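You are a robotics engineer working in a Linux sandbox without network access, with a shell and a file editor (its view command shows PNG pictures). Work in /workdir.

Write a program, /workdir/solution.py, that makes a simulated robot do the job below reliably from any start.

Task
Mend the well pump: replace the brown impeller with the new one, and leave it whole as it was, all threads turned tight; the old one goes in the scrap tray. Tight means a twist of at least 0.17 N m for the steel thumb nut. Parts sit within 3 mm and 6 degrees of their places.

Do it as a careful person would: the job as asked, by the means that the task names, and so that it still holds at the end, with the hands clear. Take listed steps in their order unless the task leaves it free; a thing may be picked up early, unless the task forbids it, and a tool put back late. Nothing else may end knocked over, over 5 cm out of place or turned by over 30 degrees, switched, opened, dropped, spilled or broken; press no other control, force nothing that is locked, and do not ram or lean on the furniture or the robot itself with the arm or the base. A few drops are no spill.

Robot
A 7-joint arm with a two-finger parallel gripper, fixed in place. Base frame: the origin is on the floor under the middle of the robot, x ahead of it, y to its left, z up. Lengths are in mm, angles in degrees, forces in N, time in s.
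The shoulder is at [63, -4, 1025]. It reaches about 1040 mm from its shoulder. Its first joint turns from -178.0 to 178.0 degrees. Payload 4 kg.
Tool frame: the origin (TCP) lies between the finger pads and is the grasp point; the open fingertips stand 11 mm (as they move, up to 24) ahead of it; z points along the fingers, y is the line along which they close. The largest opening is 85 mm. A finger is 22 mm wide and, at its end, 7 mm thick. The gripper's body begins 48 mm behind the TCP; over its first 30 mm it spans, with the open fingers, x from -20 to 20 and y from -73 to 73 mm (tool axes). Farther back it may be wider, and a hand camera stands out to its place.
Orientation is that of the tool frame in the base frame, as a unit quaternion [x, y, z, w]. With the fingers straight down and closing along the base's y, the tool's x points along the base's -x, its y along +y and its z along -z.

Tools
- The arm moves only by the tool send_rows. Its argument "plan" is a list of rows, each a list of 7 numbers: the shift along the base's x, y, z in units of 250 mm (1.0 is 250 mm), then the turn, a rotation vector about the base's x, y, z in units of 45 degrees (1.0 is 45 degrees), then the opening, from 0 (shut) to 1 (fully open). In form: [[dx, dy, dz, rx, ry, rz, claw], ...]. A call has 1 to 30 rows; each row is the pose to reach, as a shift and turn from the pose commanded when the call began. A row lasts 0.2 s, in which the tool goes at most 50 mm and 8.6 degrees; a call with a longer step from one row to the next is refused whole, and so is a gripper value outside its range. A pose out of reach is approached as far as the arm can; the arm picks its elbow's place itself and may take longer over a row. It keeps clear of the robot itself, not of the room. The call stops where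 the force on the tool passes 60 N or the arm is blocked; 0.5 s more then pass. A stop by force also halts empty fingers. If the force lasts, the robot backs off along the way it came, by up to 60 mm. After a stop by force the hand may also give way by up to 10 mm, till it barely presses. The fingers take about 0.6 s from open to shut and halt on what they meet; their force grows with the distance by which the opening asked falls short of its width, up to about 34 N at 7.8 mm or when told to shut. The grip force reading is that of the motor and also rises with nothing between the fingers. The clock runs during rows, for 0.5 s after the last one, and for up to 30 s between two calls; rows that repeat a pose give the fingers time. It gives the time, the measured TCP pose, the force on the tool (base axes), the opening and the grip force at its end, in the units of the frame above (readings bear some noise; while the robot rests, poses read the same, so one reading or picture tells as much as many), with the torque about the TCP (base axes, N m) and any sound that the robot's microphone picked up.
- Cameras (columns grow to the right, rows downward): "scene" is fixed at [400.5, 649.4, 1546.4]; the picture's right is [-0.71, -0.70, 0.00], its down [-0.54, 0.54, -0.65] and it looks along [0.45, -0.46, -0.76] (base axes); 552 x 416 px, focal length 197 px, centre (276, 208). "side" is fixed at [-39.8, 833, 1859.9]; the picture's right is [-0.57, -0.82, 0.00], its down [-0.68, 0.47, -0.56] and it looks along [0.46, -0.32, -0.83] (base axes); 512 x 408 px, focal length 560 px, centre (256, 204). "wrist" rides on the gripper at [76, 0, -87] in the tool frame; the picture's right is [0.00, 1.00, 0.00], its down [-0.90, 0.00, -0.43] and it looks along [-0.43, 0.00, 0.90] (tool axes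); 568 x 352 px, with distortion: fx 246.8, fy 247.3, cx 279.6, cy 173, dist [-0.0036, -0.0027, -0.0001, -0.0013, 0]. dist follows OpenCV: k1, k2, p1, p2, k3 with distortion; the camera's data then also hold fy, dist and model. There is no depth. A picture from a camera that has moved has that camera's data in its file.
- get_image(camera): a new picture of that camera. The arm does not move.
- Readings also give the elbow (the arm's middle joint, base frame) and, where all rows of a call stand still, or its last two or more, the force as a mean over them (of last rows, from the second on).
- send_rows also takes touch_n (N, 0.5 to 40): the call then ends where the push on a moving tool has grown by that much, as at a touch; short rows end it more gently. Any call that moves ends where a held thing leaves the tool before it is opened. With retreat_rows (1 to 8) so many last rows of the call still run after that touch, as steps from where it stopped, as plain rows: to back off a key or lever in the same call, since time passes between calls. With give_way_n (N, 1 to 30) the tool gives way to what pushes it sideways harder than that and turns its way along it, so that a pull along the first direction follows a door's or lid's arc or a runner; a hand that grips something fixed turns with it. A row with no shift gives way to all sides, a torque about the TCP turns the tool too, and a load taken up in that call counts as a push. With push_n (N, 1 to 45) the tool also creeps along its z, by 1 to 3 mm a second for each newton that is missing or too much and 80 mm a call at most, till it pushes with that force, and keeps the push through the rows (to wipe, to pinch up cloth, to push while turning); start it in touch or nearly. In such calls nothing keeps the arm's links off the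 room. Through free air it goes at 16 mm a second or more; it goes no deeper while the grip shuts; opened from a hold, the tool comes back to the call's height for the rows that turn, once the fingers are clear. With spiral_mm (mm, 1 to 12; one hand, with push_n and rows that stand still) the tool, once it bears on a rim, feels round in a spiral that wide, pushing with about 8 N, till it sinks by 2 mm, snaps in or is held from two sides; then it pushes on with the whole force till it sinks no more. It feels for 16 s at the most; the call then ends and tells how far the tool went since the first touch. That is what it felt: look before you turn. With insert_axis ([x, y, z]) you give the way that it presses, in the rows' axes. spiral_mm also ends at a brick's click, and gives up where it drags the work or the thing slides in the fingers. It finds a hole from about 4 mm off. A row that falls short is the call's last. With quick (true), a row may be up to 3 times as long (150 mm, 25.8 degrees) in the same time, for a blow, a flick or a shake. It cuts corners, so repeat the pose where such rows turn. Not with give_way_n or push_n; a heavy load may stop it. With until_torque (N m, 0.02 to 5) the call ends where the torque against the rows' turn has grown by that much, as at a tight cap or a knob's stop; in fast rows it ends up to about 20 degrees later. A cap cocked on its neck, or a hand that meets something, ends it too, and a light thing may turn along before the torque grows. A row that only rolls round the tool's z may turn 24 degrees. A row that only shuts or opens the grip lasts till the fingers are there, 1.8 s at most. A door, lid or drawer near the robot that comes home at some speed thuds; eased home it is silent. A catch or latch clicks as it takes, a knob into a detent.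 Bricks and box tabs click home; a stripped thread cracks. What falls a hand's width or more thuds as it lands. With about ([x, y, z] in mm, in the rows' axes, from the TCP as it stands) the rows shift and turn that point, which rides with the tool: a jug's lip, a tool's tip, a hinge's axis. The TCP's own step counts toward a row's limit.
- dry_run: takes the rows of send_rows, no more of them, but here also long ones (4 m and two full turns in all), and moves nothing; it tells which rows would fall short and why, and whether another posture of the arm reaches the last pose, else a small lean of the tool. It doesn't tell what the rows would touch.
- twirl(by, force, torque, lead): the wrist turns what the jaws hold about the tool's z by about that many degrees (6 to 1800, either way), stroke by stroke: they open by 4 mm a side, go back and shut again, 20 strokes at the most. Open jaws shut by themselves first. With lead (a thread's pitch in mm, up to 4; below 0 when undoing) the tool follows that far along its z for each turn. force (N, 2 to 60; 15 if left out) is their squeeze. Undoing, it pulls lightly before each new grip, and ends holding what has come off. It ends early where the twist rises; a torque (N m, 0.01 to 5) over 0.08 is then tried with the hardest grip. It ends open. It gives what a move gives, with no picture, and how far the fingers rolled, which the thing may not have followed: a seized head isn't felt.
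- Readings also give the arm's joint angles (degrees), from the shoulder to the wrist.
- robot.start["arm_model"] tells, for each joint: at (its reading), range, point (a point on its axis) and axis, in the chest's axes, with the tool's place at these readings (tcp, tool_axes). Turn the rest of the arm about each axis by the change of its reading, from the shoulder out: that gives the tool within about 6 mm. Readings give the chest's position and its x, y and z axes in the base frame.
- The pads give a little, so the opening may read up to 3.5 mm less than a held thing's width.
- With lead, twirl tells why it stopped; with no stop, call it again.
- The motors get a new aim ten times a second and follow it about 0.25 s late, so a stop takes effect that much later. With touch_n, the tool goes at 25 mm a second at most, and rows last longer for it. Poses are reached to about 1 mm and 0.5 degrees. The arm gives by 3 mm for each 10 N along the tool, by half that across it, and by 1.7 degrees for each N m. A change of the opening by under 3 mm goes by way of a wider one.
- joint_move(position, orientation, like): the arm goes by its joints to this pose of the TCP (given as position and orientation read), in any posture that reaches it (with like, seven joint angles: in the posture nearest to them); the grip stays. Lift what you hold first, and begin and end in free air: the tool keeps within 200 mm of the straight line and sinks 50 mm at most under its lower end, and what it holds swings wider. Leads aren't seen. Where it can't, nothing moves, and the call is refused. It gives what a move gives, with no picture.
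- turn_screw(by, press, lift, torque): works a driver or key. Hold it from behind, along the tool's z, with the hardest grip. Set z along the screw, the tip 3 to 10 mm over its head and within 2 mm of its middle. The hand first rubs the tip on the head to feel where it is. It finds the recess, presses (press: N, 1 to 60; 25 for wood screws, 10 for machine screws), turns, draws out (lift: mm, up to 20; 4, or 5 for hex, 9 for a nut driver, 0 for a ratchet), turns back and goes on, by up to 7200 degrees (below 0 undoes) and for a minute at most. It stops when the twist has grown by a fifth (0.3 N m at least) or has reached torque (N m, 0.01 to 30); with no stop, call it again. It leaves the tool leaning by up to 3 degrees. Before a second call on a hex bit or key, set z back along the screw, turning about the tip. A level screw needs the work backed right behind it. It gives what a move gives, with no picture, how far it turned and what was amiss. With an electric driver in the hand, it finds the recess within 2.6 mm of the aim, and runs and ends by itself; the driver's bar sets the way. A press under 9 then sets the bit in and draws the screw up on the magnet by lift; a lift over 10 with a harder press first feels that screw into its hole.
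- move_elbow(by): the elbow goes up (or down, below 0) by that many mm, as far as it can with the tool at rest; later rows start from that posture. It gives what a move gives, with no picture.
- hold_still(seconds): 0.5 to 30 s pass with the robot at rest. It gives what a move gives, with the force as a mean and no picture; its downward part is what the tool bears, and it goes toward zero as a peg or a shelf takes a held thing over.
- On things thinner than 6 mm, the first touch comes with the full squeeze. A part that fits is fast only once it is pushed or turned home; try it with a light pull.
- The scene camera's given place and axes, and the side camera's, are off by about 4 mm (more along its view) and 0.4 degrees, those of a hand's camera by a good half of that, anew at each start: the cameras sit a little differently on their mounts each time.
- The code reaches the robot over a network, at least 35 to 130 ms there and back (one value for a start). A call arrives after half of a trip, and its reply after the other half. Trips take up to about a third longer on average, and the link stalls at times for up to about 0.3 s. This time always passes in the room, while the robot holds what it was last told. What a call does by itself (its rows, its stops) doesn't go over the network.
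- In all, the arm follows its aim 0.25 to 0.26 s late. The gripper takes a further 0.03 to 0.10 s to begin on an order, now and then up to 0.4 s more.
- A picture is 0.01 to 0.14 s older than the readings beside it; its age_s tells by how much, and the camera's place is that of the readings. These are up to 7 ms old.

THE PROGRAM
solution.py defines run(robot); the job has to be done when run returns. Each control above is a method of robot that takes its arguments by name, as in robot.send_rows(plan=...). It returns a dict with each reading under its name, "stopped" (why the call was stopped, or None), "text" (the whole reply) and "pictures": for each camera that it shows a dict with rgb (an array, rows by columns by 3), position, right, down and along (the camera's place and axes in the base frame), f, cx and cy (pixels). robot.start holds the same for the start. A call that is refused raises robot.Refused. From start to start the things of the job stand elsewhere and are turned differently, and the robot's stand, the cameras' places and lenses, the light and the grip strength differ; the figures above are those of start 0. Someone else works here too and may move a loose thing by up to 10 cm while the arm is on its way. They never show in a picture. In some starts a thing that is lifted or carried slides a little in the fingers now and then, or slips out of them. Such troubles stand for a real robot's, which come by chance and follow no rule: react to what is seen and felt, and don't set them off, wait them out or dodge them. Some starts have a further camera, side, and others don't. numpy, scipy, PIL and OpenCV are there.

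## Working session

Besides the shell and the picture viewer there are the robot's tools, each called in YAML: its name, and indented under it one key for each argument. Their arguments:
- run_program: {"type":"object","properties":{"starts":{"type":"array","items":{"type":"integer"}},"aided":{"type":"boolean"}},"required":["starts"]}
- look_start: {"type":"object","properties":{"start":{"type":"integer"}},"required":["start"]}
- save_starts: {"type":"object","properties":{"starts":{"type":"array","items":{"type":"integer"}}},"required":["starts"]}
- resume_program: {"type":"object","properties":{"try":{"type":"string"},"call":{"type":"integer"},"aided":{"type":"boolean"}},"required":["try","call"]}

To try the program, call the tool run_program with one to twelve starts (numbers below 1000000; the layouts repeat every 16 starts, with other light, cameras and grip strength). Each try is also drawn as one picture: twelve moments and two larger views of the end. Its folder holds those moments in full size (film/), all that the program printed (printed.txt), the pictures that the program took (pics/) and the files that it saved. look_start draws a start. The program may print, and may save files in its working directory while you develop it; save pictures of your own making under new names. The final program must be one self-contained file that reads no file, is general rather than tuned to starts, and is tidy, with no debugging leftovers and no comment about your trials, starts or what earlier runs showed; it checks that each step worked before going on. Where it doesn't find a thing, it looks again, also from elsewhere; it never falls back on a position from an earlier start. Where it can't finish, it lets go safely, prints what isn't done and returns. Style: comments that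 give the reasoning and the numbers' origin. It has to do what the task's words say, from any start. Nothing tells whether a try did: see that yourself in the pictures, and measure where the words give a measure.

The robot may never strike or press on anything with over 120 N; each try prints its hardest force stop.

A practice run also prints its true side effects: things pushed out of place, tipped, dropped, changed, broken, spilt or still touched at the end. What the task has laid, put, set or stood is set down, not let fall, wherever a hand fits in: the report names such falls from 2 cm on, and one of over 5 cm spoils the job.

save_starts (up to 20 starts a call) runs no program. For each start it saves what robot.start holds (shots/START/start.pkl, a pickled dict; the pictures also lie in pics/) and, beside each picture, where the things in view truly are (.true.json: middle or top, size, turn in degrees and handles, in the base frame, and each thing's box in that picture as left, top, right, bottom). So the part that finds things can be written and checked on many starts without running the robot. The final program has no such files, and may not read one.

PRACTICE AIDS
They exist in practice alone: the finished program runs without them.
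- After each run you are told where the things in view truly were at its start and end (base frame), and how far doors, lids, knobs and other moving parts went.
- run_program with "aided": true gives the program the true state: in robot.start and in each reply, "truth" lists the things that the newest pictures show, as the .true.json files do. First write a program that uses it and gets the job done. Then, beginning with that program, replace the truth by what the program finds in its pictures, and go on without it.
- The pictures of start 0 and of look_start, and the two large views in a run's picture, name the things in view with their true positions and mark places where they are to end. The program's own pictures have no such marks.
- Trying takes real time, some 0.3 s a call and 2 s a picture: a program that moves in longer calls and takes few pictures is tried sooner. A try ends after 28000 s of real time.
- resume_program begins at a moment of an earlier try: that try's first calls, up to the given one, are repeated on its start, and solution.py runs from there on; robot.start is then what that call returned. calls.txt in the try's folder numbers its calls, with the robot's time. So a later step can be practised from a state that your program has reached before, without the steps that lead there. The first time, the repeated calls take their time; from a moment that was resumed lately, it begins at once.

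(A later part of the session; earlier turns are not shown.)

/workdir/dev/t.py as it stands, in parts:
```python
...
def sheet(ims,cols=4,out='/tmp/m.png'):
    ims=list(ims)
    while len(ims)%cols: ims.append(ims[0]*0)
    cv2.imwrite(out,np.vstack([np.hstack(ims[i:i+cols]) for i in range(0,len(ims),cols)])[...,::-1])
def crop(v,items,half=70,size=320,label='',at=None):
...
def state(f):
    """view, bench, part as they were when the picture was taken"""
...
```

```bash
cd /workdir; n=$(grep -n "== lift_off (impeller)" runs/009_start14/log.txt | head -1 | cut -d: -f1); tail -n +$n runs/009_start14/log.txt | grep -v "travel" | cut -c1-210 | sed 's/stopped in row/STOP/; s/the force on the tool changed by as much as was asked/touch/' | head -190
```

```text
  == lift_off (impeller) -> None
#173 PIC 013_scrap_.pkl
  == find_tray () -> P([262.03 592.   720.1 ] yaw 170.0 tilt 0.0)
#176 scrap>set_down>move t394 [258.6, 597.0, 757.6] y-74.9 l0.2 F [0.1, 0.7, 0.0] Tz -0.01 op 13.3 {'touch_n': 4} STOP 11: touch
#177 scrap>set_down>let_go>fingers t396 [258.6, 597.0, 757.5] y-74.8 l0.2 F [-0.3, -0.2, 0.6] Tz 0.0 op 29.8  
#178 scrap>set_down>let_go>rise>move t397 [258.2, 596.9, 802.9] y-74.9 l0.2 F [0.2, 0.1, -0.5] Tz -0.01 op 29.8  
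  == set_down (impeller) -> True
  == scrap (impeller) -> None
#181 PIC 014_fetch_newimpeller.pkl
  == settle_on (new impeller) -> (0.64, P([377.9  398.64 720.1 ] yaw 0.0 tilt 0.0))
  == looks_like (new impeller) -> True
#184 PIC 015_fetch_newimpeller.pkl
  == settle_on (new impeller) -> (0.66, P([377.85 398.58 720.1 ] yaw 0.0 tilt 0.0))
  == looks_like (new impeller) -> True
#185 refit>fetch>grip>fingers t406 [377.5, 397.7, 798.4] y25.0 l0.1 F [0.2, 0.3, 1.0] Tz 0.02 op 29.8  
#186 refit>fetch>grip>creep>move t408 [378.0, 398.1, 763.1] y25.0 l0.1 F [-0.7, 0.3, -1.1] Tz 0.02 op 29.8 {'touch_n': 8} 
#187 refit>fetch>grip>creep>move t409 [376.9, 397.9, 757.4] y25.0 l0.0 F [0.3, 0.6, -0.1] Tz 0.01 op 29.8 {'touch_n': 8} 
#188 refit>fetch>grip>creep>move t410 [378.5, 399.2, 753.3] y25.0 l0.1 F [0.4, -0.6, 0.1] Tz 0.03 op 29.8 {'touch_n': 8} 
#189 refit>fetch>grip>fingers t412 [378.5, 399.3, 753.6] y25.0 l0.1 F [1.0, 0.7, 0.1] Tz 0.03 op 15.0  
  == grip (new impeller) -> True
  == fetch (new impeller) -> None
#193 PIC 016_feel_of_newimpeller.pkl
  == feel_of (new impeller) -> None was P([ 0.96  0.   33.5 ] yaw -139.0 tilt 179.9) seen (0.56, P([ 1.67  0.26 33.07] yaw -139.0 tilt 180.0))
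#194 refit>lower_onto>creep>move t419 [442.6, 427.0, 886.1] y-64.2 l0.2 F [0.4, 0.3, 0.4] Tz 0.0 op 15.0 {'touch_n': 8} 
#195 refit>lower_onto>creep>move t420 [443.0, 427.3, 882.8] y-64.3 l0.2 F [-0.2, -0.2, 0.0] Tz -0.01 op 15.0 {'touch_n': 8} 
#196 refit>lower_onto>creep>move t421 [441.5, 426.5, 878.1] y-64.3 l0.2 F [0.4, 0.0, -0.6] Tz -0.02 op 15.0 {'touch_n': 8} 
#197 refit>lower_onto>creep>move t422 [443.2, 427.5, 876.1] y-64.3 l0.2 F [-0.1, 0.3, 0.0] Tz 0.0 op 15.0 {'touch_n': 8} 
#198 refit>lower_onto>move t425 [442.8, 427.1, 846.4] y-64.3 l0.2 F [0.4, 0.3, 1.4] Tz 0.02 op 15.0 {'touch_n': 10} STOP 12: touch
  == lower_onto (new impeller) -> True
#199 refit>let_go>fingers t426 [441.6, 427.3, 846.4] y-64.3 l0.2 F [0.1, 0.3, 1.3] Tz 0.01 op 29.9  
#200 refit>let_go>rise>move t428 [442.1, 426.8, 892.1] y-64.3 l0.2 F [0.8, 0.4, -0.5] Tz 0.02 op 29.9  
#201 PIC 017_refit_newimpeller.pkl
  == refit (new impeller) -> None
#204 PIC 018_fetch_diffuser.pkl
  == settle_on (diffuser) -> (0.71, P([298.4  419.37 720.1 ] yaw 150.0 tilt 0.0))
  == looks_like (diffuser) -> True
#207 PIC 019_fetch_diffuser.pkl
  == settle_on (diffuser) -> (0.59, P([297.93 419.19 720.1 ] yaw 150.0 tilt 0.0))
  == looks_like (diffuser) -> True
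#208 refit>fetch>grip>fingers t434 [296.2, 419.7, 791.5] y-60.0 l0.3 F [0.6, 0.6, -0.6] Tz 0.02 op 60.1  
#209 refit>fetch>grip>creep>move t437 [296.6, 419.5, 755.6] y-60.0 l0.3 F [0.4, 0.2, 0.2] Tz 0.01 op 60.1 {'touch_n': 8} 
#210 refit>fetch>grip>creep>move t438 [299.0, 418.9, 750.0] y-60.0 l0.3 F [-1.0, 0.3, 0.3] Tz 0.0 op 60.1 {'touch_n': 8} 
#211 refit>fetch>grip>creep>move t438 [297.6, 419.1, 746.0] y-60.0 l0.3 F [-0.2, -0.4, 0.4] Tz -0.01 op 60.1 {'touch_n': 8} 
#212 refit>fetch>grip>fingers t440 [297.7, 419.2, 746.3] y-60.0 l0.3 F [-0.1, 0.4, -0.6] Tz 0.01 op 45.7  
  == grip (diffuser) -> True
  == fetch (diffuser) -> None
#216 PIC 020_feel_of_diffuser.pkl
  == feel_of (diffuser) -> None was P([-0.05  0.   26.2 ] yaw -30.0 tilt 179.7) seen (0.60, P([-1.06  0.23 27.43] yaw -30.0 tilt 179.7))
#217 refit>lower_onto>creep>move t446 [441.5, 428.8, 880.3] y-74.8 l0.4 F [-0.5, -1.3, -0.3] Tz -0.01 op 45.7 {'touch_n': 8} 
#218 refit>lower_onto>creep>move t447 [441.1, 428.7, 866.3] y-74.8 l0.4 F [-0.2, -0.3, 0.4] Tz 0.02 op 45.7 {'touch_n': 8} 
#219 refit>lower_onto>creep>move t448 [441.3, 429.0, 861.7] y-74.8 l0.4 F [-0.1, 0.7, 0.0] Tz -0.02 op 45.7 {'touch_n': 8} 
#220 refit>lower_onto>creep>move t449 [441.1, 428.7, 858.7] y-74.8 l0.4 F [0.4, 0.5, -0.3] Tz 0.01 op 45.7 {'touch_n': 8} 
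#221 refit>lower_onto>move t451 [441.5, 429.5, 838.2] y-74.8 l0.4 F [-1.4, -2.2, 8.3] Tz 0.0 op 45.7 {'touch_n': 10} 
  == lower_onto (diffuser) -> True
#222 refit>let_go>fingers t453 [441.2, 429.3, 838.1] y-74.8 l0.4 F [0.3, -0.3, 0.0] Tz 0.0 op 60.2  
#223 refit>let_go>rise>move t454 [440.8, 428.9, 879.0] y-74.8 l0.4 F [0.3, -1.0, 0.3] Tz 0.03 op 60.2  
#224 PIC 021_refit_diffuser.pkl
  == refit (diffuser) -> None
#227 PIC 022_fetch_sleeve.pkl
  == settle_on (sleeve) -> (0.61, P([451.58 280.05 720.1 ] yaw 120.4 tilt 0.0))
  == looks_like (sleeve) -> True
#230 PIC 023_fetch_sleeve.pkl
  == settle_on (sleeve) -> (0.49, P([452.19 279.89 720.1 ] yaw 120.4 tilt 0.0))
  == looks_like (sleeve) -> True
#231 refit>fetch>grip>fingers t461 [451.1, 280.8, 846.6] y-89.8 l0.3 F [-0.6, -0.5, -0.5] Tz 0.0 op 68.1  
#232 refit>fetch>grip>creep>move t463 [450.9, 279.6, 810.9] y-89.8 l0.3 F [0.0, 0.3, 0.0] Tz 0.01 op 68.1 {'touch_n': 8} 
#233 refit>fetch>grip>creep>move t464 [452.4, 280.4, 805.0] y-89.8 l0.3 F [-0.2, 0.1, -0.3] Tz 0.01 op 68.1 {'touch_n': 8} 
#234 refit>fetch>grip>creep>move t465 [451.3, 279.7, 800.3] y-89.8 l0.3 F [-0.2, -0.2, -0.3] Tz 0.01 op 68.1 {'touch_n': 8} 
#235 refit>fetch>grip>fingers t466 [452.2, 279.6, 800.7] y-90.0 l0.2 F [-0.4, 0.1, -0.2] Tz 0.02 op 52.8  
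  == grip (sleeve) -> True
  == fetch (sleeve) -> None
#239 PIC 024_feel_of_sleeve.pkl
  == feel_of (sleeve) -> None was P([ 0.29  0.   80.6 ] yaw -30.4 tilt 179.8) seen (0.53, P([ 0.64 -0.02 82.26] yaw -30.4 tilt 179.8))
#240 refit>lower_onto>creep>move t472 [441.0, 427.5, 935.1] y-74.7 l0.3 F [-0.1, 0.8, -3.6] Tz -0.02 op 52.8 {'touch_n': 8} 
#241 refit>lower_onto>creep>move t474 [442.2, 428.0, 921.6] y-74.7 l0.2 F [0.1, -0.5, -4.0] Tz -0.02 op 52.8 {'touch_n': 8} 
#242 refit>lower_onto>creep>move t474 [442.1, 426.3, 917.4] y-74.7 l0.3 F [0.1, -0.1, -3.1] Tz 0.02 op 52.8 {'touch_n': 8} 
#243 refit>lower_onto>creep>move t475 [442.2, 428.2, 914.2] y-74.7 l0.2 F [-0.3, -0.1, -3.1] Tz -0.02 op 52.8 {'touch_n': 8} 
#244 refit>lower_onto>move t481 [441.9, 427.5, 844.9] y-74.7 l0.1 F [-0.9, -1.7, 5.0] Tz 0.06 op 52.8 {'touch_n': 10} 
  == lower_onto (sleeve) -> True
#245 refit>let_go>fingers t483 [441.8, 427.6, 845.2] y-74.7 l0.2 F [0.0, 0.7, -0.3] Tz 0.02 op 68.8  
#246 refit>let_go>rise>move t484 [441.9, 427.4, 885.1] y-74.7 l0.2 F [-0.6, 0.1, 0.4] Tz 0.02 op 68.8  
#247 PIC 025_refit_sleeve.pkl
  == refit (sleeve) -> None
#250 PIC 026_fetch_head.pkl
  == settle_on (head) -> (0.72, P([583.31 372.82 720.1 ] yaw 105.1 tilt 0.0))
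  == looks_like (head) -> True
#253 PIC 027_fetch_head.pkl
  == settle_on (head) -> (0.69, P([583.08 373.08 720.1 ] yaw 105.1 tilt 0.0))
  == looks_like (head) -> True
#254 refit>fetch>grip>fingers t493 [582.5, 373.4, 811.3] y-164.7 l0.3 F [-0.2, -0.5, 0.5] Tz 0.03 op 46.6  
#255 refit>fetch>grip>creep>move t495 [581.9, 372.8, 776.0] y-164.7 l0.3 F [0.8, 0.0, 0.3] Tz -0.02 op 46.4 {'touch_n': 8} 
#256 refit>fetch>grip>creep>move t496 [583.4, 373.0, 770.4] y-164.7 l0.3 F [-0.6, 0.0, 0.0] Tz -0.01 op 46.4 {'touch_n': 8} 
#257 refit>fetch>grip>creep>move t497 [582.2, 373.1, 765.4] y-164.7 l0.3 F [0.3, -0.6, 0.0] Tz 0.0 op 46.4 {'touch_n': 8} 
#258 refit>fetch>grip>fingers t499 [583.2, 373.0, 766.5] y-164.7 l0.4 F [3.0, 0.1, 2.8] Tz 0.02 op 32.2  
  == grip (head) -> True
  == fetch (head) -> None
#263 PIC 028_feel_of_head.pkl
  == feel_of (head) -> None was P([-0.15  0.   46.4 ] yaw -89.8 tilt 179.6) seen (0.64, P([-0.1  -0.25 46.83] yaw -90.1 tilt 179.1))
#264 refit>lower_onto>creep>move t506 [443.0, 428.6, 910.7] y-134.9 l0.3 F [1.0, 0.4, -5.0] Tz 0.01 op 32.2 {'touch_n': 8} 
#265 refit>lower_onto>creep>move t506 [442.0, 427.8, 907.0] y-134.9 l0.2 F [-0.2, 0.5, -2.7] Tz 0.01 op 32.2 {'touch_n': 8} 
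#266 refit>lower_onto>creep>move t507 [442.3, 428.7, 903.2] y-134.9 l0.3 F [0.6, 0.1, -4.8] Tz -0.02 op 32.2 {'touch_n': 8} 
#267 refit>lower_onto>creep>move t508 [441.5, 427.8, 899.0] y-134.9 l0.3 F [-0.1, -0.7, -4.9] Tz 0.0 op 32.2 {'touch_n': 8} 
#268 refit>lower_onto>move t511 [442.2, 428.4, 877.7] y-134.9 l0.2 F [-0.1, -0.1, -2.7] Tz -0.02 op 32.2 {'touch_n': 10} STOP 10: touch
  == lower_onto (head) -> True
#269 refit>let_go>fingers t512 [442.2, 428.5, 878.0] y-134.9 l0.2 F [0.4, -0.3, -0.2] Tz 0.0 op 46.5  
#270 refit>let_go>rise>move t514 [442.2, 428.5, 923.4] y-134.9 l0.3 F [0.5, -0.5, -0.4] Tz 0.01 op 46.5  
#271 PIC 029_refit_head.pkl
  == refit (head) -> None
#273 PIC 030_fetch_nut.pkl
  == settle_on (nut) -> (0.75, P([505.04 316.77 720.1 ] yaw 30.2 tilt 0.0))
  == looks_like (nut) -> True
#276 PIC 031_fetch_nut.pkl
  == settle_on (nut) -> (0.59, P([505.   316.83 720.1 ] yaw 30.2 tilt 0.0))
  == looks_like (nut) -> True
#277 screw_on>fetch>grip>fingers t522 [505.1, 315.4, 794.4] y-21.7 l0.2 F [-0.1, 0.1, 0.2] Tz 0.03 op 38.5  
#278 screw_on>fetch>grip>creep>move t524 [504.8, 316.9, 758.1] y-21.7 l0.2 F [0.0, 0.6, -0.6] Tz -0.04 op 38.5 {'touch_n': 8} 
#279 screw_on>fetch>grip>creep>move t525 [504.8, 316.5, 751.8] y-21.7 l0.2 F [0.6, -0.2, -0.5] Tz 0.04 op 38.5 {'touch_n': 8} 
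#280 screw_on>fetch>grip>creep>move t526 [505.2, 316.9, 748.0] y-21.7 l0.2 F [0.9, -0.6, 0.6] Tz 0.03 op 38.5 {'touch_n': 8} 
#281 screw_on>fetch>grip>fingers t527 [505.3, 316.7, 747.9] y-21.7 l0.2 F [0.2, -0.2, 0.5] Tz -0.01 op 23.1  
  == grip (nut) -> True
  == fetch (nut) -> None
#285 PIC 032_feel_of_nut.pkl
  == feel_of (nut) -> None was P([ 0.3  0.  27.8] yaw 128.1 tilt 179.8) seen (0.61, P([ 0.24  0.36 27.77] yaw 128.1 tilt 177.2))
#286 screw_on>lower_onto>creep>move t533 [405.8, 464.2, 903.8] y23.4 l0.3 F [0.4, -1.1, -0.6] Tz -0.02 op 23.1 {'touch_n': 8} 
#287 screw_on>lower_onto>creep>move t534 [406.0, 465.5, 900.4] y23.4 l0.3 F [-0.6, 0.0, 0.4] Tz -0.01 op 23.1 {'touch_n': 8} 
#288 screw_on>lower_onto>creep>move t535 [405.7, 463.9, 895.9] y23.4 l0.3 F [-0.1, -0.3, -1.0] Tz 0.0 op 23.1 {'touch_n': 8} 
#289 screw_on>lower_onto>creep>move t536 [405.8, 465.3, 893.6] y23.4 l0.3 F [0.6, -0.2, -0.1] Tz 0.01 op 23.1 {'touch_n': 8} 
#290 screw_on>lower_onto>move t538 [405.2, 464.5, 885.9] y23.4 l0.3 F [-1.5, -0.2, 0.4] Tz -0.01 op 23.1 {'touch_n': 10} STOP 5: touch
  == lower_onto (nut) -> True
#291 screw_on>rise>move t538 [405.2, 464.5, 885.9] y23.4 l0.2 F [-1.0, -2.8, 4.1] Tz 0.01 op 23.1  
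#292 screw_on>roll t544 [405.4, 464.3, 885.2] y83.7 l0.3 F [-1.6, -3.1, 4.6] Tz -0.02 op 23.1  
#293 screw_on>regrip>fingers t545 [405.4, 464.3, 885.2] y83.7 l0.4 F [-0.6, 0.6, -0.2] Tz 0.0 op 32.3  
#294 screw_on>regrip t551 [405.4, 465.8, 878.3] y23.4 l0.5 F [0.2, -0.1, -0.1] Tz 0.03 op 32.3  
#295 screw_on>regrip>fingers t552 [406.0, 464.6, 878.1] y23.2 l0.3 F [0.0, -2.8, 1.5] Tz -0.01 op 23.4  
#296 screw_on>roll t558 [405.3, 465.1, 877.4] y82.8 l0.2 F [-0.7, -4.4, -0.1] Tz 0.0 op 23.4 {'until_torque': 0.15} 
#297 screw_on>regrip>fingers t559 [405.2, 466.1, 877.6] y83.2 l0.2 F [-0.8, -1.0, -0.1] Tz 0.03 op 31.9  
#298 screw_on>regrip t565 [405.6, 464.6, 880.7] y23.4 l0.3 F [0.8, 0.2, -0.8] Tz -0.06 op 31.9  
#299 screw_on>regrip>fingers t566 [405.2, 464.6, 881.0] y23.4 l0.3 F [0.0, 1.2, 0.5] Tz 0.02 op 23.0  
#300 screw_on>roll t571 [405.2, 464.7, 880.2] y83.4 l0.3 F [-0.4, -1.6, -0.6] Tz 0.02 op 23.0 {'until_torque': 0.15} 
#301 screw_on>regrip>fingers t572 [405.2, 464.7, 880.2] y83.4 l0.3 F [0.3, 0.3, 0.4] Tz 0.01 op 32.1  
#302 screw_on>regrip t578 [404.9, 463.8, 880.3] y23.3 l0.3 F [-0.2, -0.1, -0.3] Tz 0.03 op 32.1  
#303 screw_on>regrip>fingers t579 [404.8, 464.2, 880.8] y23.3 l0.4 F [0.7, 0.7, 0.0] Tz 0.01 op 23.1  
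#304 screw_on>roll t585 [405.1, 464.0, 879.9] y83.4 l0.3 F [0.1, -0.5, 0.7] Tz 0.0 op 23.1 {'until_torque': 0.15} 
#305 screw_on>regrip>fingers t586 [405.2, 464.0, 880.1] y83.4 l0.3 F [0.4, 0.5, -0.2] Tz 0.0 op 32.0  
#306 screw_on>regrip t592 [405.6, 464.5, 880.2] y23.4 l0.3 F [-0.6, -0.5, -0.7] Tz 0.01 op 32.0  
#307 screw_on>regrip>fingers t593 [405.7, 464.5, 880.3] y23.3 l0.3 F [0.1, -0.2, 0.3] Tz 0.01 op 23.1  
#308 screw_on>roll t598 [405.6, 465.0, 879.5] y83.2 l0.3 F [-0.7, 3.4, -0.3] Tz 0.03 op 23.1 {'until_torque': 0.15} 
#309 screw_on>regrip>fingers t599 [405.3, 463.9, 879.8] y83.2 l0.3 F [1.2, 0.0, 0.0] Tz 0.02 op 32.0  
#310 screw_on>regrip t605 [406.1, 463.8, 880.8] y23.3 l0.3 F [0.2, 0.4, 0.0] Tz 0.04 op 32.0  
#311 screw_on>regrip>fingers t606 [405.4, 464.4, 880.8] y23.2 l0.3 F [-0.4, 1.4, -0.6] Tz -0.01 op 23.3  
#312 screw_on>roll t612 [405.2, 464.9, 880.0] y83.4 l0.3 F [0.3, 0.6, -0.6] Tz 0.0 op 23.3 {'until_torque': 0.15} 
#313 screw_on>regrip>fingers t613 [405.2, 464.9, 880.1] y83.4 l0.3 F [-0.7, 0.8, -0.5] Tz 0.03 op 32.4  
#314 screw_on>regrip t618 [405.3, 464.0, 880.4] y23.5 l0.2 F [-0.3, 0.7, 0.3] Tz -0.01 op 32.4  
#315 screw_on>regrip>fingers t619 [405.7, 464.8, 881.0] y23.4 l0.3 F [0.9, -0.9, 1.3] Tz 0.02 op 23.5  
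#316 screw_on>roll t625 [405.3, 464.9, 880.5] y83.4 l0.5 F [-0.8, 1.3, 2.9] Tz 0.02 op 23.5 {'until_torque': 0.15} 
#317 screw_on>regrip>fingers t626 [405.5, 464.1, 879.7] y83.2 l0.3 F [0.4, -0.2, 0.2] Tz 0.0 op 32.4  
#318 screw_on>regrip t632 [406.1, 464.5, 880.5] y23.5 l0.3 F [-0.1, 0.3, -0.8] Tz 0.0 op 32.4  
#319 screw_on>regrip>fingers t633 [406.0, 464.9, 880.8] y23.4 l0.3 F [-0.5, 1.0, 0.5] Tz 0.01 op 23.0  
#320 screw_on>roll t638 [405.6, 465.0, 880.0] y83.3 l0.4 F [-0.5, 2.9, 0.2] Tz 0.03 op 23.0 {'until_torque': 0.15} 
#321 screw_on>regrip>fingers t639 [405.3, 464.2, 880.1] y83.3 l0.4 F [-0.1, -0.5, 0.2] Tz 0.02 op 32.4  
#322 screw_on>regrip t645 [405.9, 463.7, 880.5] y23.3 l0.5 F [0.4, 0.9, 0.7] Tz 0.0 op 32.4  
#323 screw_on>regrip>fingers t646 [405.2, 464.5, 880.8] y23.2 l0.6 F [-0.6, 2.2, -0.1] Tz 0.05 op 23.2  
#324 screw_on>roll t651 [405.5, 464.4, 880.2] y-183.3 l0.4 F [-0.2, -0.8, 0.2] Tz -0.06 op 23.2 {'until_torque': 0.15} STOP 18: the torque grew by the amount asked
#325 screw_on>tighten>roll t652 [405.5, 464.4, 880.2] y-185.8 l0.4 F [1.2, 0.0, 0.2] Tz 0.15 op 23.2  
#326 screw_on>tighten>roll t653 [405.5, 464.4, 880.2] y-188.9 l0.5 F [-0.6, -1.1, -0.8] Tz 0.17 op 23.2  
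#327 screw_on>tighten>roll t654 [405.5, 464.4, 880.2] y-191.9 l0.4 F [0.1, 0.0, -0.5] Tz 0.17 op 23.2  
#328 screw_on>tighten>roll t655 [405.5, 464.4, 880.2] y-194.8 l0.4 F [0.1, -0.5, -0.3] Tz 0.11 op 23.2  
#329 screw_on>tighten>roll t656 [405.5, 464.4, 880.2] y-197.9 l0.4 F [0.4, -0.2, 0.2] Tz 0.12 op 23.2  
#330 screw_on>tighten>roll t657 [405.5, 464.4, 880.2] y-200.9 l0.4 F [0.3, -0.4, 0.1] Tz 0.06 op 23.2  
#331 screw_on>tighten>roll t658 [405.5, 464.4, 880.2] y-203.9 l0.4 F [0.0, -0.7, 0.3] Tz 0.07 op 23.2  
#332 screw_on>tighten>roll t659 [405.5, 464.4, 880.2] y-207.0 l0.3 F [0.1, 0.3, 0.3] Tz 0.05 op 23.2  
#333 screw_on>tighten>roll t660 [405.5, 464.4, 880.2] y-210.2 l0.4 F [-0.1, 0.0, 0.8] Tz 0.08 op 23.2  
#334 screw_on>tighten>roll t661 [405.5, 464.4, 880.2] y-212.8 l0.4 F [0.2, 0.2, 0.1] Tz 0.05 op 23.2  
#335 screw_on>tighten>roll t662 [405.5, 464.4, 880.1] y-216.0 l0.4 F [-0.1, 0.6, -0.3] Tz 0.06 op 23.2  
#336 screw_on>tighten>roll t663 [405.5, 464.4, 880.1] y-219.2 l0.4 F [0.3, 0.3, -0.6] Tz 0.05 op 23.2  
#337 screw_on>tighten>roll t664 [405.5, 464.4, 880.1] y-221.9 l0.4 F [0.4, 0.6, 1.2] Tz 0.04 op 23.2  
#338 screw_on>tighten>roll t665 [405.5, 464.4, 880.1] y-224.8 l0.4 F [0.4, 0.1, 0.6] Tz 0.1 op 23.2  
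  == tighten (nut) -> False
#339 screw_on>regrip>fingers t666 [405.5, 464.4, 880.1] y-225.4 l0.4 F [0.2, -0.7, 0.0] Tz -0.01 op 32.4  
#340 screw_on>regrip t671 [405.0, 465.1, 880.3] y23.8 l0.4 F [0.1, 1.1, 0.4] Tz -0.03 op 32.4  
#341 screw_on>regrip>fingers t672 [405.4, 464.6, 880.5] y23.7 l0.4 F [0.5, -0.7, 0.3] Tz 0.05 op 23.4  
#342 screw_on>roll t673 [405.3, 464.4, 880.6] y8.0 l0.3 F [-0.2, -0.3, -0.6] Tz -0.07 op 23.6 {'until_torque': 0.15} STOP 3: the torque grew by the amount asked
#343 screw_on>tighten>roll t674 [405.3, 464.4, 880.6] y5.8 l0.3 F [-0.1, 0.4, -0.2] Tz 0.18 op 23.6  
#344 screw_on>tighten>roll t675 [405.3, 464.4, 880.6] y2.9 l0.3 F [0.1, -0.7, -0.2] Tz 0.17 op 23.6  
#345 screw_on>tighten>roll t676 [405.3, 464.4, 880.6] y-0.2 l0.2 F [-0.3, -0.4, -0.2] Tz 0.15 op 23.6  
#346 screw_on>tighten>roll t677 [405.3, 464.4, 880.6] y-3.3 l0.2 F [0.4, 0.0, -0.9] Tz 0.14 op 23.6  
#347 screw_on>tighten>roll t678 [405.2, 464.4, 880.6] y-6.1 l0.3 F [0.3, 0.1, 0.0] Tz 0.19 op 23.6  
#348 screw_on>tighten>roll t679 [405.2, 464.4, 880.5] y-9.1 l0.3 F [-0.2, -0.2, -0.1] Tz 0.13 op 23.6  
#349 screw_on>tighten>roll t680 [405.2, 464.4, 880.5] y-12.3 l0.3 F [-0.1, -0.3, -0.4] Tz 0.1 op 23.6  
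#350 screw_on>tighten>roll t682 [405.2, 464.4, 880.5] y-15.3 l0.4 F [-1.0, 0.7, 0.5] Tz 0.08 op 23.6  
```

View /workdir/runs/009_start14/film.png

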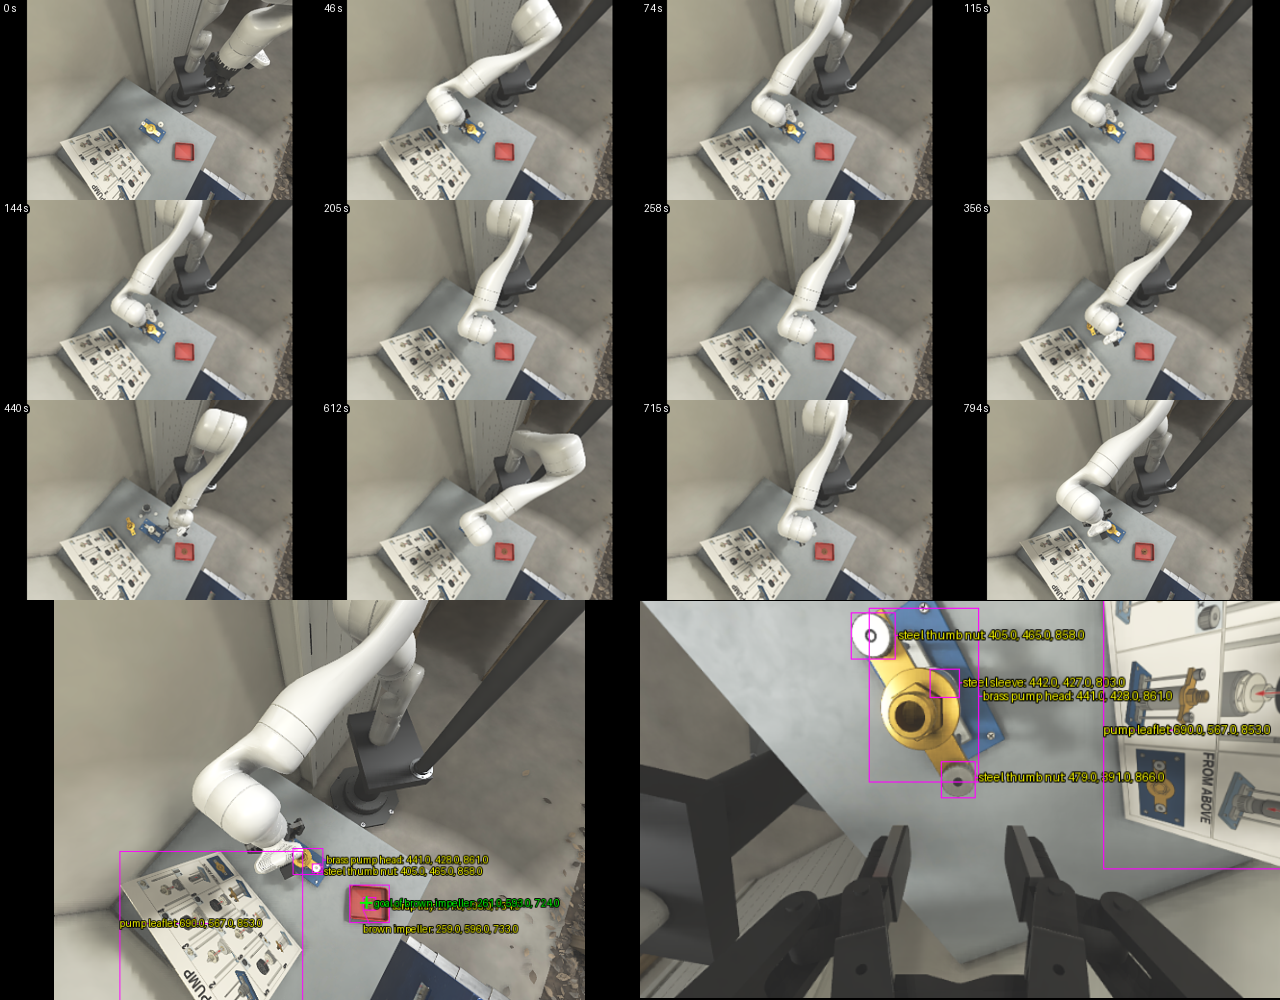

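```bash
cd /workdir; cat > dev/lg.sh <<'E'
#!/bin/sh
# lg.sh run from to : compact log between call numbers
awk -v a=$2 -v b=$3 '/^#/{n=substr($1,2)+0} n>=a&&n<=b' /workdir/runs/$1/log.txt | sed "s/stopped in row/STOP/; s/: the force on the tool changed by as much as was asked/ touch/; s/: the torque grew by the amount asked/ torque/; s/{'touch_n': \([0-9]*\)}/tn\1/; s/{'until_torque': \([0-9.]*\)}/ut\1/; s/>move / /; s/>fly / /; s/, /,/g; s/  *$//" | cut -c1-${4:-170}
E
chmod +x dev/lg.sh; dev/lg.sh 009_start14 351 443 | grep -v "travel\|fetch>" | awk '/tighten>roll/{printf "%s ", $(NF-2); next} {print}'; echo; echo START1; tail -32 runs/009_start1/log.txt | cut -c1-200
```

```text
0.11 0.11 0.1 0.11 0.12 0.14   == tighten (nut) -> False
#357 screw_on>regrip>fingers t688 [405.3,464.4,880.5] y-33.7 l0.2 F [0.8,0.5,-0.2] Tz 0.02 op 32.6
#358 screw_on>regrip t690 [405.6,464.8,880.4] y24.0 l0.3 F [0.2,0.2,-0.5] Tz 0.01 op 32.6
#359 screw_on>regrip>fingers t691 [405.9,464.7,880.3] y23.9 l0.4 F [1.7,0.0,0.3] Tz 0.04 op 23.5
#360 screw_on>roll t692 [405.8,464.6,880.3] y12.7 l0.2 F [-1.0,0.4,-0.3] Tz -0.15 op 23.1 ut0.15 STOP 3 torque
0.12 0.09 0.12 0.09 0.11 0.11 0.14 0.07 0.17 0.15 0.21 0.18 0.21 0.18   == tighten (nut) -> False
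#375 screw_on>regrip>fingers t708 [405.8,464.2,880.2] y-29.2 l0.4 F [0.0,0.0,0.0] Tz -0.01 op 32.3
#376 screw_on>regrip t709 [404.8,465.3,880.4] y23.7 l0.4 F [0.3,0.0,0.1] Tz 0.0 op 32.3
#377 screw_on>regrip>fingers t710 [405.5,464.6,880.6] y23.7 l0.3 F [0.2,-0.9,0.4] Tz 0.03 op 24.1
#378 screw_on>roll t711 [405.4,464.6,880.5] y20.1 l0.3 F [-0.1,-0.7,0.0] Tz -0.18 op 23.4 ut0.15 STOP 2 torque
0.18 0.15 0.34 #382 screw_on>tighten>twist_felt t715 [405.3,464.5,880.5] y11.9 l0.3 F [0.9,-0.4,-0.3] Tz 0.35 op 23.4 {'seconds': 0.5}
#383 screw_on>tighten>twist_felt t716 [405.3,464.5,880.5] y11.9 l0.3 F [-0.8,-0.6,0.0] Tz 0.32 op 23.4 {'seconds': 0.5}
  == twist_felt () -> 0.34
  == tighten (nut) -> True
#384 screw_on>let_go>fingers t718 [405.3,464.5,880.5] y11.5 l0.3 F [0.4,0.4,0.1] Tz -0.01 op 38.2
#385 screw_on>let_go>rise t719 [405.2,464.7,925.6] y11.5 l0.4 F [-0.9,0.5,0.1] Tz -0.02 op 38.2
#386 PIC 033_screw_on_nut.pkl
  == screw_on (nut) -> None
#388 PIC 034_fetch_nut.pkl
  == settle_on (nut) -> (0.76,P([398.25 320.29 720.1 ] yaw 59.8 tilt 0.0))
  == looks_like (nut) -> True
#391 PIC 035_fetch_nut.pkl
  == settle_on (nut) -> (0.62,P([398.1  320.29 720.1 ] yaw 59.8 tilt 0.0))
  == looks_like (nut) -> True
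  == grip (nut) -> True
  == fetch (nut) -> None
#400 PIC 036_feel_of_nut.pkl
  == feel_of (nut) -> None was P([ 0.39  0.   28.3 ] yaw 118.2 tilt 179.7) seen (0.59,P([ 0.58  0.05 28.51] yaw 118.2 tilt 177.1))
#401 screw_on>lower_onto>creep t736 [479.5,391.2,904.9] y13.6 l0.4 F [0.8,0.2,0.3] Tz 0.06 op 23.8 tn8
#402 screw_on>lower_onto>creep t737 [479.3,391.7,901.0] y13.6 l0.4 F [0.1,-0.2,-0.2] Tz 0.02 op 23.8 tn8
#403 screw_on>lower_onto>creep t738 [479.2,390.3,897.3] y13.6 l0.5 F [0.8,-0.4,0.0] Tz -0.02 op 23.8 tn8
#404 screw_on>lower_onto>creep t739 [478.1,392.1,894.1] y13.6 l0.4 F [0.3,-0.1,-0.3] Tz 0.04 op 23.8 tn8
#405 screw_on>lower_onto t740 [479.1,391.8,888.6] y13.6 l0.5 F [0.4,-0.2,1.5] Tz -0.04 op 23.8 tn10 STOP 5 touch
  == lower_onto (nut) -> True
#406 screw_on>rise t741 [479.2,391.8,888.5] y13.6 l0.4 F [-0.7,-0.4,3.0] Tz -0.02 op 23.8
#407 screw_on>roll t747 [479.9,391.2,888.7] y73.4 l0.8 F [-0.8,-0.3,3.9] Tz 0.01 op 23.8
#408 screw_on>regrip>fingers t748 [479.9,391.0,888.8] y73.4 l0.9 F [-0.2,-0.8,-0.2] Tz 0.02 op 31.8
#409 screw_on>regrip t754 [488.4,396.2,879.3] y12.2 l0.7 F [15.6,11.0,-0.3] Tz -0.35 op 33.1
#410 screw_on>regrip>fingers t755 [490.8,393.2,883.3] y12.9 l1.1 F [17.2,5.1,3.8] Tz -0.05 op 22.6
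#411 screw_on>roll t758 [484.6,379.9,883.6] y-66.4 l0.8 F [-0.5,-0.3,2.9] Tz 0.04 op 22.6 ut0.15 STOP 8 torque
0.03 0.08 0.11 0.17 0.17 0.17 0.16 0.15 0.15 0.13 0.14 0.15 0.16 0.2   == tighten (nut) -> False
#426 screw_on>regrip>fingers t774 [477.3,379.7,883.4] y-108.1 l2.3 F [0.0,0.5,0.5] Tz 0.04 op 31.4
#427 screw_on>regrip t777 [479.3,391.7,881.1] y11.7 l0.8 F [0.2,-0.9,2.2] Tz 0.02 op 31.7
#428 screw_on>regrip>fingers t778 [479.2,391.8,884.2] y11.6 l0.8 F [-1.9,-1.1,7.3] Tz -0.03 op 23.3
#429 screw_on>roll t780 [479.3,390.4,882.1] y-54.1 l0.7 F [0.2,-0.5,0.4] Tz -0.06 op 23.0 ut0.15 STOP 7 torque
0.15 0.07 0.15 0.13 0.1 0.03 0.32 #437 screw_on>tighten>twist_felt t789 [478.9,390.9,882.6] y-74.5 l0.7 F [-2.8,0.2,3.0] Tz 0.25 op 23.0 {'seconds': 0.5}
#438 screw_on>tighten>twist_felt t790 [478.9,390.9,882.6] y-74.6 l0.7 F [-2.6,-0.7,2.1] Tz 0.26 op 23.0 {'seconds': 0.5}
  == twist_felt () -> 0.28
  == tighten (nut) -> True
#439 screw_on>let_go>fingers t791 [480.0,390.6,881.7] y-75.0 l0.8 F [-0.2,-0.6,-0.1] Tz 0.02 op 38.0
#440 screw_on>let_go>rise t792 [479.4,390.4,927.4] y-75.0 l0.7 F [0.2,-0.1,0.6] Tz -0.01 op 38.0
#441 PIC 037_screw_on_nut.pkl
  == screw_on (nut) -> None
#442 withdraw>fingers t793 [479.9,390.9,927.4] y-75.0 l0.7 F [0.3,0.8,0.0] Tz -0.01 op 45.9
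#443 withdraw>rise t794 [479.3,389.7,964.7] y-75.0 l0.7 F [-0.4,-0.6,-0.2] Tz 0.0 op 45.9

START1
#263 refit>lower_onto>creep>move t485 [512.8, 500.7, 918.8] y-75.2 l0.3 F [0.7, 0.2, -2.7] Tz 0.01 op 53.3 {'touch_n': 8} 
#264 refit>lower_onto>creep>move t486 [512.4, 499.0, 915.3] y-75.2 l0.2 F [-0.8, -0.1, -3.3] Tz -0.01 op 53.3 {'touch_n': 8} 
#265 refit>lower_onto>move t492 [513.0, 499.3, 845.0] y-75.2 l0.1 F [0.2, -2.3, 2.9] Tz -0.02 op 53.3 {'touch_n': 10} 
  == lower_onto (sleeve) -> True
#266 refit>let_go>fingers t493 [512.8, 499.2, 845.2] y-75.2 l0.3 F [0.1, 0.1, -0.8] Tz 0.03 op 69.1  
#267 refit>let_go>rise>move t494 [512.2, 501.7, 886.8] y-75.2 l0.3 F [-0.4, -0.1, -0.4] Tz -0.01 op 69.1  
#268 PIC 025_refit_sleeve.pkl
  == refit (sleeve) -> None
#269 refit>fetch>travel>rise>move t495 [511.9, 501.3, 900.9] y-75.2 l0.3 F [0.0, 0.1, 0.0] Tz -0.02 op 69.1  
#270 refit>fetch>travel>fly>move t500 [589.6, 375.6, 901.7] y-210.1 l0.2 F [-0.6, 0.2, -0.5] Tz 0.02 op 45.4  
#271 PIC 026_fetch_head.pkl
  == settle_on (head) -> (0.71, P([588.53 376.19 720.  ] yaw 59.9 tilt 0.0))
  == looks_like (head) -> True
#272 refit>fetch>travel>fly>move t501 [589.4, 375.9, 901.6] y-210.0 l0.2 F [1.2, -0.8, -0.1] Tz -0.02 op 45.4  
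#273 refit>fetch>travel>fly>move t503 [587.5, 374.0, 808.5] y-209.9 l0.2 F [0.2, 0.3, 0.9] Tz 0.01 op 45.4  
#274 refit>fetch>travel>fly>move t504 [590.0, 375.8, 812.5] y-210.0 l0.2 F [0.3, -0.7, 1.2] Tz 0.0 op 45.4  
#275 PIC 027_fetch_head.pkl
  == settle_on (head) -> (0.70, P([588.68 376.35 720.  ] yaw 59.8 tilt 0.0))
  == looks_like (head) -> True
#276 refit>fetch>grip>fingers t505 [589.9, 375.9, 812.8] y-209.9 l0.2 F [0.6, -0.1, 0.7] Tz 0.04 op 45.4  
#277 refit>fetch>grip>creep>move t508 [590.1, 377.2, 778.7] y-210.4 l0.2 F [-0.4, -0.1, -0.9] Tz -0.01 op 45.4 {'touch_n': 8} 
#278 refit>fetch>grip>creep>move t509 [588.5, 376.5, 773.6] y-210.5 l0.2 F [-0.3, -0.2, 0.6] Tz 0.05 op 45.4 {'touch_n': 8} 
#279 refit>fetch>grip>creep>move t509 [587.3, 376.7, 768.7] y-210.4 l0.2 F [-0.7, 0.1, -0.3] Tz 0.01 op 45.4 {'touch_n': 8} 
#280 refit>fetch>grip>fingers t510 [587.4, 376.8, 769.0] y-210.4 l0.2 F [0.7, 0.8, -1.1] Tz 0.01 op 31.8  
  == grip (head) -> True
  == fetch (head) -> None
#281 refit>lower_onto>travel>rise>move t512 [588.1, 377.4, 916.6] y-210.3 l0.4 F [0.3, 0.2, 2.8] Tz 0.04 op 0.0  stopped in row 7: the held thing left the tool
  !! lower_onto (head) Slipped()
  !! refit (head) Slipped()
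  == parking (head) -> ([588.56 374.91 766.5 ], -210.27)
#282 withdraw>park>set_down>travel>rise>move t513 [587.6, 377.8, 921.9] y-210.4 l0.3 F [0.0, 0.3, -0.7] Tz -0.01 op 0.0  
  !! set_down (head) Slipped()
```

```bash
cd /workdir; python - <<'E'
import pickle,glob
print([l for l in open('runs/009_start14/calls.txt')][267][:400])
E
grep -h "|" runs/009_start*/log.txt | sort | uniq -c | sort -rn | head; grep -c . runs/009_start6/log.txt; dev/lg.sh 009_start6 440 504 | grep -v "travel\|fetch>" | head -40; grep -h "feel_of" runs/009_start*/log.txt | grep == | cut -c14-170
```

```text
268 511.1 s send_rows

      1     | the tool went since the first touch: [0.3, 1.4, -0.1]
      1     | the tool went since the first touch: [-1.1, -1.3, 0.0]
      1     | the tool went since the first touch: [-0.8, -1.4, 0.1]
      1     | out of reach, approached as far as the arm can: row 2 (row 2: joint 4 at its end (1 is at the shoulder); short by 29.0 mm and 0.0 degrees)
      1     | out of reach, approached as far as the arm can: row 2 (row 2: joint 4 at its end (1 is at the shoulder); short by 25.0 mm and 0.0 degrees)
618
#440 screw_on>tighten>roll t808 [441.2,570.6,880.3] y3.8 l0.5 F [-0.9,0.4,-0.7] Tz 0.15 op 23.1
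#441 screw_on>tighten>roll t809 [441.2,570.6,880.3] y0.7 l0.6 F [0.0,0.6,-0.3] Tz 0.18 op 23.1
#442 screw_on>tighten>roll t810 [441.2,570.6,880.2] y-2.2 l0.5 F [0.6,-0.7,2.6] Tz 0.17 op 23.1
#443 screw_on>tighten>roll t811 [441.0,570.6,880.2] y-5.3 l0.5 F [0.1,0.9,0.9] Tz 0.27 op 23.1
#444 screw_on>tighten>twist_felt t812 [441.0,570.6,880.2] y-5.3 l0.5 F [-0.9,0.0,0.6] Tz 0.27 op 23.1 {'seconds': 0.5}
#445 screw_on>tighten>twist_felt t813 [441.0,570.6,880.2] y-5.3 l0.5 F [-0.9,-0.5,-0.2] Tz 0.24 op 23.1 {'seconds': 0.5}
  == twist_felt () -> 0.26
  == tighten (nut) -> True
#446 screw_on>let_go>fingers t814 [441.5,570.3,880.2] y-5.8 l0.5 F [-0.1,1.0,-0.2] Tz -0.02 op 38.3
#447 screw_on>let_go>rise t816 [439.8,571.4,924.3] y-5.8 l0.5 F [0.7,0.0,-0.7] Tz 0.01 op 38.3
#448 PIC 033_screw_on_nut.pkl
  == screw_on (nut) -> None
#450 PIC 034_fetch_nut.pkl
  == settle_on (nut) -> (0.72,P([407.84 468.14 720.  ] yaw 60.2 tilt 0.0))
  == looks_like (nut) -> True
#453 PIC 035_fetch_nut.pkl
  == settle_on (nut) -> (0.60,P([407.62 468.38 720.  ] yaw 60.2 tilt 0.0))
  == looks_like (nut) -> True
  == grip (nut) -> True
  == fetch (nut) -> None
#462 PIC 036_feel_of_nut.pkl
  == feel_of (nut) -> None was P([-0.34  0.   27.8 ] yaw 122.5 tilt 179.8) seen (0.61,P([-0.52 -0.04 28.46] yaw 122.5 tilt 177.6))
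#463 screw_on>lower_onto>creep t834 [513.7,496.5,903.8] y17.6 l0.3 F [0.5,-0.1,-1.0] Tz -0.01 op 24.1 tn8
#464 screw_on>lower_onto>creep t834 [513.7,497.8,899.4] y17.6 l0.3 F [0.1,0.2,0.2] Tz 0.01 op 24.1 tn8
#465 screw_on>lower_onto>creep t836 [513.8,496.4,896.2] y17.6 l0.3 F [1.1,0.5,-0.3] Tz 0.01 op 24.1 tn8
#466 screw_on>lower_onto>creep t836 [513.4,496.3,891.7] y17.6 l0.4 F [-0.4,0.3,-0.3] Tz -0.01 op 24.1 tn8
#467 screw_on>lower_onto t838 [513.5,496.9,889.4] y17.6 l0.3 F [0.5,-0.3,-0.2] Tz -0.02 op 24.1 tn10 STOP 5 touch
#468 screw_on>lower_onto t845 [512.0,495.8,889.4] y17.4 l1.8 F [0.7,0.6,0.6] Tz 0.01 op 24.1 {'push_n': 10,'spiral_mm': 4} STOP 2: it sank and bears again,or is held from
    | the tool went since the first touch: [-1.1,-1.3,0.0]
#469 screw_on>lower_onto>rise t846 [512.0,495.9,889.3] y17.3 l1.7 F [0.9,-0.3,0.8] Tz 0.01 op 24.1 tn10 STOP 4 touch
  == lower_onto (nut) -> False
#470 screw_on>rise t848 [511.8,496.3,913.5] y17.3 l1.7 F [0.3,-0.2,-0.2] Tz -0.03 op 24.1
#474 PIC 037_feel_of_nut.pkl
  == feel_of (nut) -> None was P([-0.34  0.   27.8 ] yaw 122.5 tilt 179.8) seen (0.59,P([-0.87 -0.16 27.57] yaw 122.5 tilt 178.1))
#475 screw_on>lower_onto>creep t852 [513.4,496.6,903.6] y17.8 l0.3 F [-0.2,0.5,-0.5] Tz -0.02 op 24.1 tn8
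#476 screw_on>lower_onto>creep t853 [513.1,496.6,900.0] y17.8 l0.3 F [0.8,-0.2,-0.7] Tz 0.01 op 24.1 tn8
#477 screw_on>lower_onto>creep t854 [513.5,495.9,896.0] y17.8 l0.3 F [-0.2,0.5,-1.0] Tz -0.01 op 24.1 tn8
#478 screw_on>lower_onto>creep t854 [513.0,497.1,892.4] y17.9 l0.3 F [0.3,-0.3,-0.4] Tz 0.03 op 24.1 tn8
#479 screw_on>lower_onto t856 [513.0,497.0,889.3] y17.8 l0.3 F [-0.3,-0.3,1.6] Tz -0.01 op 24.1 tn10 STOP 5 touch
#480 screw_on>lower_onto t863 [512.2,495.8,889.0] y17.5 l1.6 F [0.5,0.0,-0.2] Tz 0.03 op 24.1 {'push_n': 10,'spiral_mm': 4} STOP 2: it sank and bears again,or is held fro
(new impeller) -> None was P([-0.38  0.   35.6 ] yaw 89.3 tilt 179.7) seen (0.38, P([-1.39 -0.01 35.31] yaw 89.3 tilt 179.4))
(diffuser) -> None was P([ 1.11  0.   27.9 ] yaw -29.8 tilt 179.8) seen (0.55, P([ 0.28  0.23 28.67] yaw -29.8 tilt 179.5))
(sleeve) -> None was P([ 0.34  0.   80.8 ] yaw -30.1 tilt 179.8) seen (0.54, P([-0.99 -0.39 82.56] yaw -30.1 tilt 179.8))
(new impeller) -> None was P([ 0.96  0.   33.5 ] yaw -139.0 tilt 179.9) seen (0.56, P([ 1.67  0.26 33.07] yaw -139.0 tilt 180.0))
(diffuser) -> None was P([-0.05  0.   26.2 ] yaw -30.0 tilt 179.7) seen (0.60, P([-1.06  0.23 27.43] yaw -30.0 tilt 179.7))
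(sleeve) -> None was P([ 0.29  0.   80.6 ] yaw -30.4 tilt 179.8) seen (0.53, P([ 0.64 -0.02 82.26] yaw -30.4 tilt 179.8))
(head) -> None was P([-0.15  0.   46.4 ] yaw -89.8 tilt 179.6) seen (0.64, P([-0.1  -0.25 46.83] yaw -90.1 tilt 179.1))
(nut) -> None was P([ 0.3  0.  27.8] yaw 128.1 tilt 179.8) seen (0.61, P([ 0.24  0.36 27.77] yaw 128.1 tilt 177.2))
(nut) -> None was P([ 0.39  0.   28.3 ] yaw 118.2 tilt 179.7) seen (0.59, P([ 0.58  0.05 28.51] yaw 118.2 tilt 177.1))
(new impeller) -> None was P([ 0.03  0.   35.2 ] yaw 109.3 tilt 179.9) seen (0.50, P([ 0.22 -0.2  34.71] yaw 113.3 tilt 179.7))
(diffuser) -> None was P([ 0.6  0.  24.7] yaw -29.5 tilt 179.6) seen (0.56, P([-0.59  0.13 26.31] yaw -29.5 tilt 179.5))
(sleeve) -> None was P([ 0.32  0.   81.6 ] yaw -30.1 tilt 179.8) seen (0.50, P([ 0.28 -0.03 82.62] yaw -30.1 tilt 179.7))
(head) -> None was P([ 0.7  0.  48.2] yaw -89.8 tilt 179.9) seen (0.63, P([ 0.59  0.13 48.89] yaw -90.2 tilt 179.3))
(nut) -> None was P([-0.26  0.   29.  ] yaw 131.0 tilt 179.7) seen (0.64, P([-0.58 -0.18 29.47] yaw 131.0 tilt 177.1))
(nut) -> None was P([-0.34  0.   27.8 ] yaw 122.5 tilt 179.8) seen (0.61, P([-0.52 -0.04 28.46] yaw 122.5 tilt 177.6))
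(nut) -> None was P([-0.34  0.   27.8 ] yaw 122.5 tilt 179.8) seen (0.59, P([-0.87 -0.16 27.57] yaw 122.5 tilt 178.1))
(nut) -> None was P([-0.34  0.   27.8 ] yaw 122.5 tilt 179.8) seen (0.59, P([-0.67  0.21 27.82] yaw 122.5 tilt 177.6))
```

```bash
cd /workdir; cat > /tmp/t10.py <<'E'
exec(open('/workdir/dev/t.py').read())
ims=[]
for f in sorted(glob.glob('runs/009_start6/*feel_of*.pkl'))[:5]+sorted(glob.glob('runs/009_start14/*feel_of*.pkl'))[:5]:
    v,B,part=state(f)
    pose=v.tool*part.held
    ims.append(crop(v,[(part.shape,pose)],110,400,f[5:]))
for f in sorted(glob.glob('runs/009_start14/*refit*.pkl'))+sorted(glob.glob('runs/009_start14/*screw_on*.pkl'))[:1]:
    v,B,part=state(f)
    ims.append(crop(v,[(part.shape,part.seat)],80,400,f[5:]))
sheet(ims,5)
E
python /tmp/t10.py
```

```text
(no output)
```

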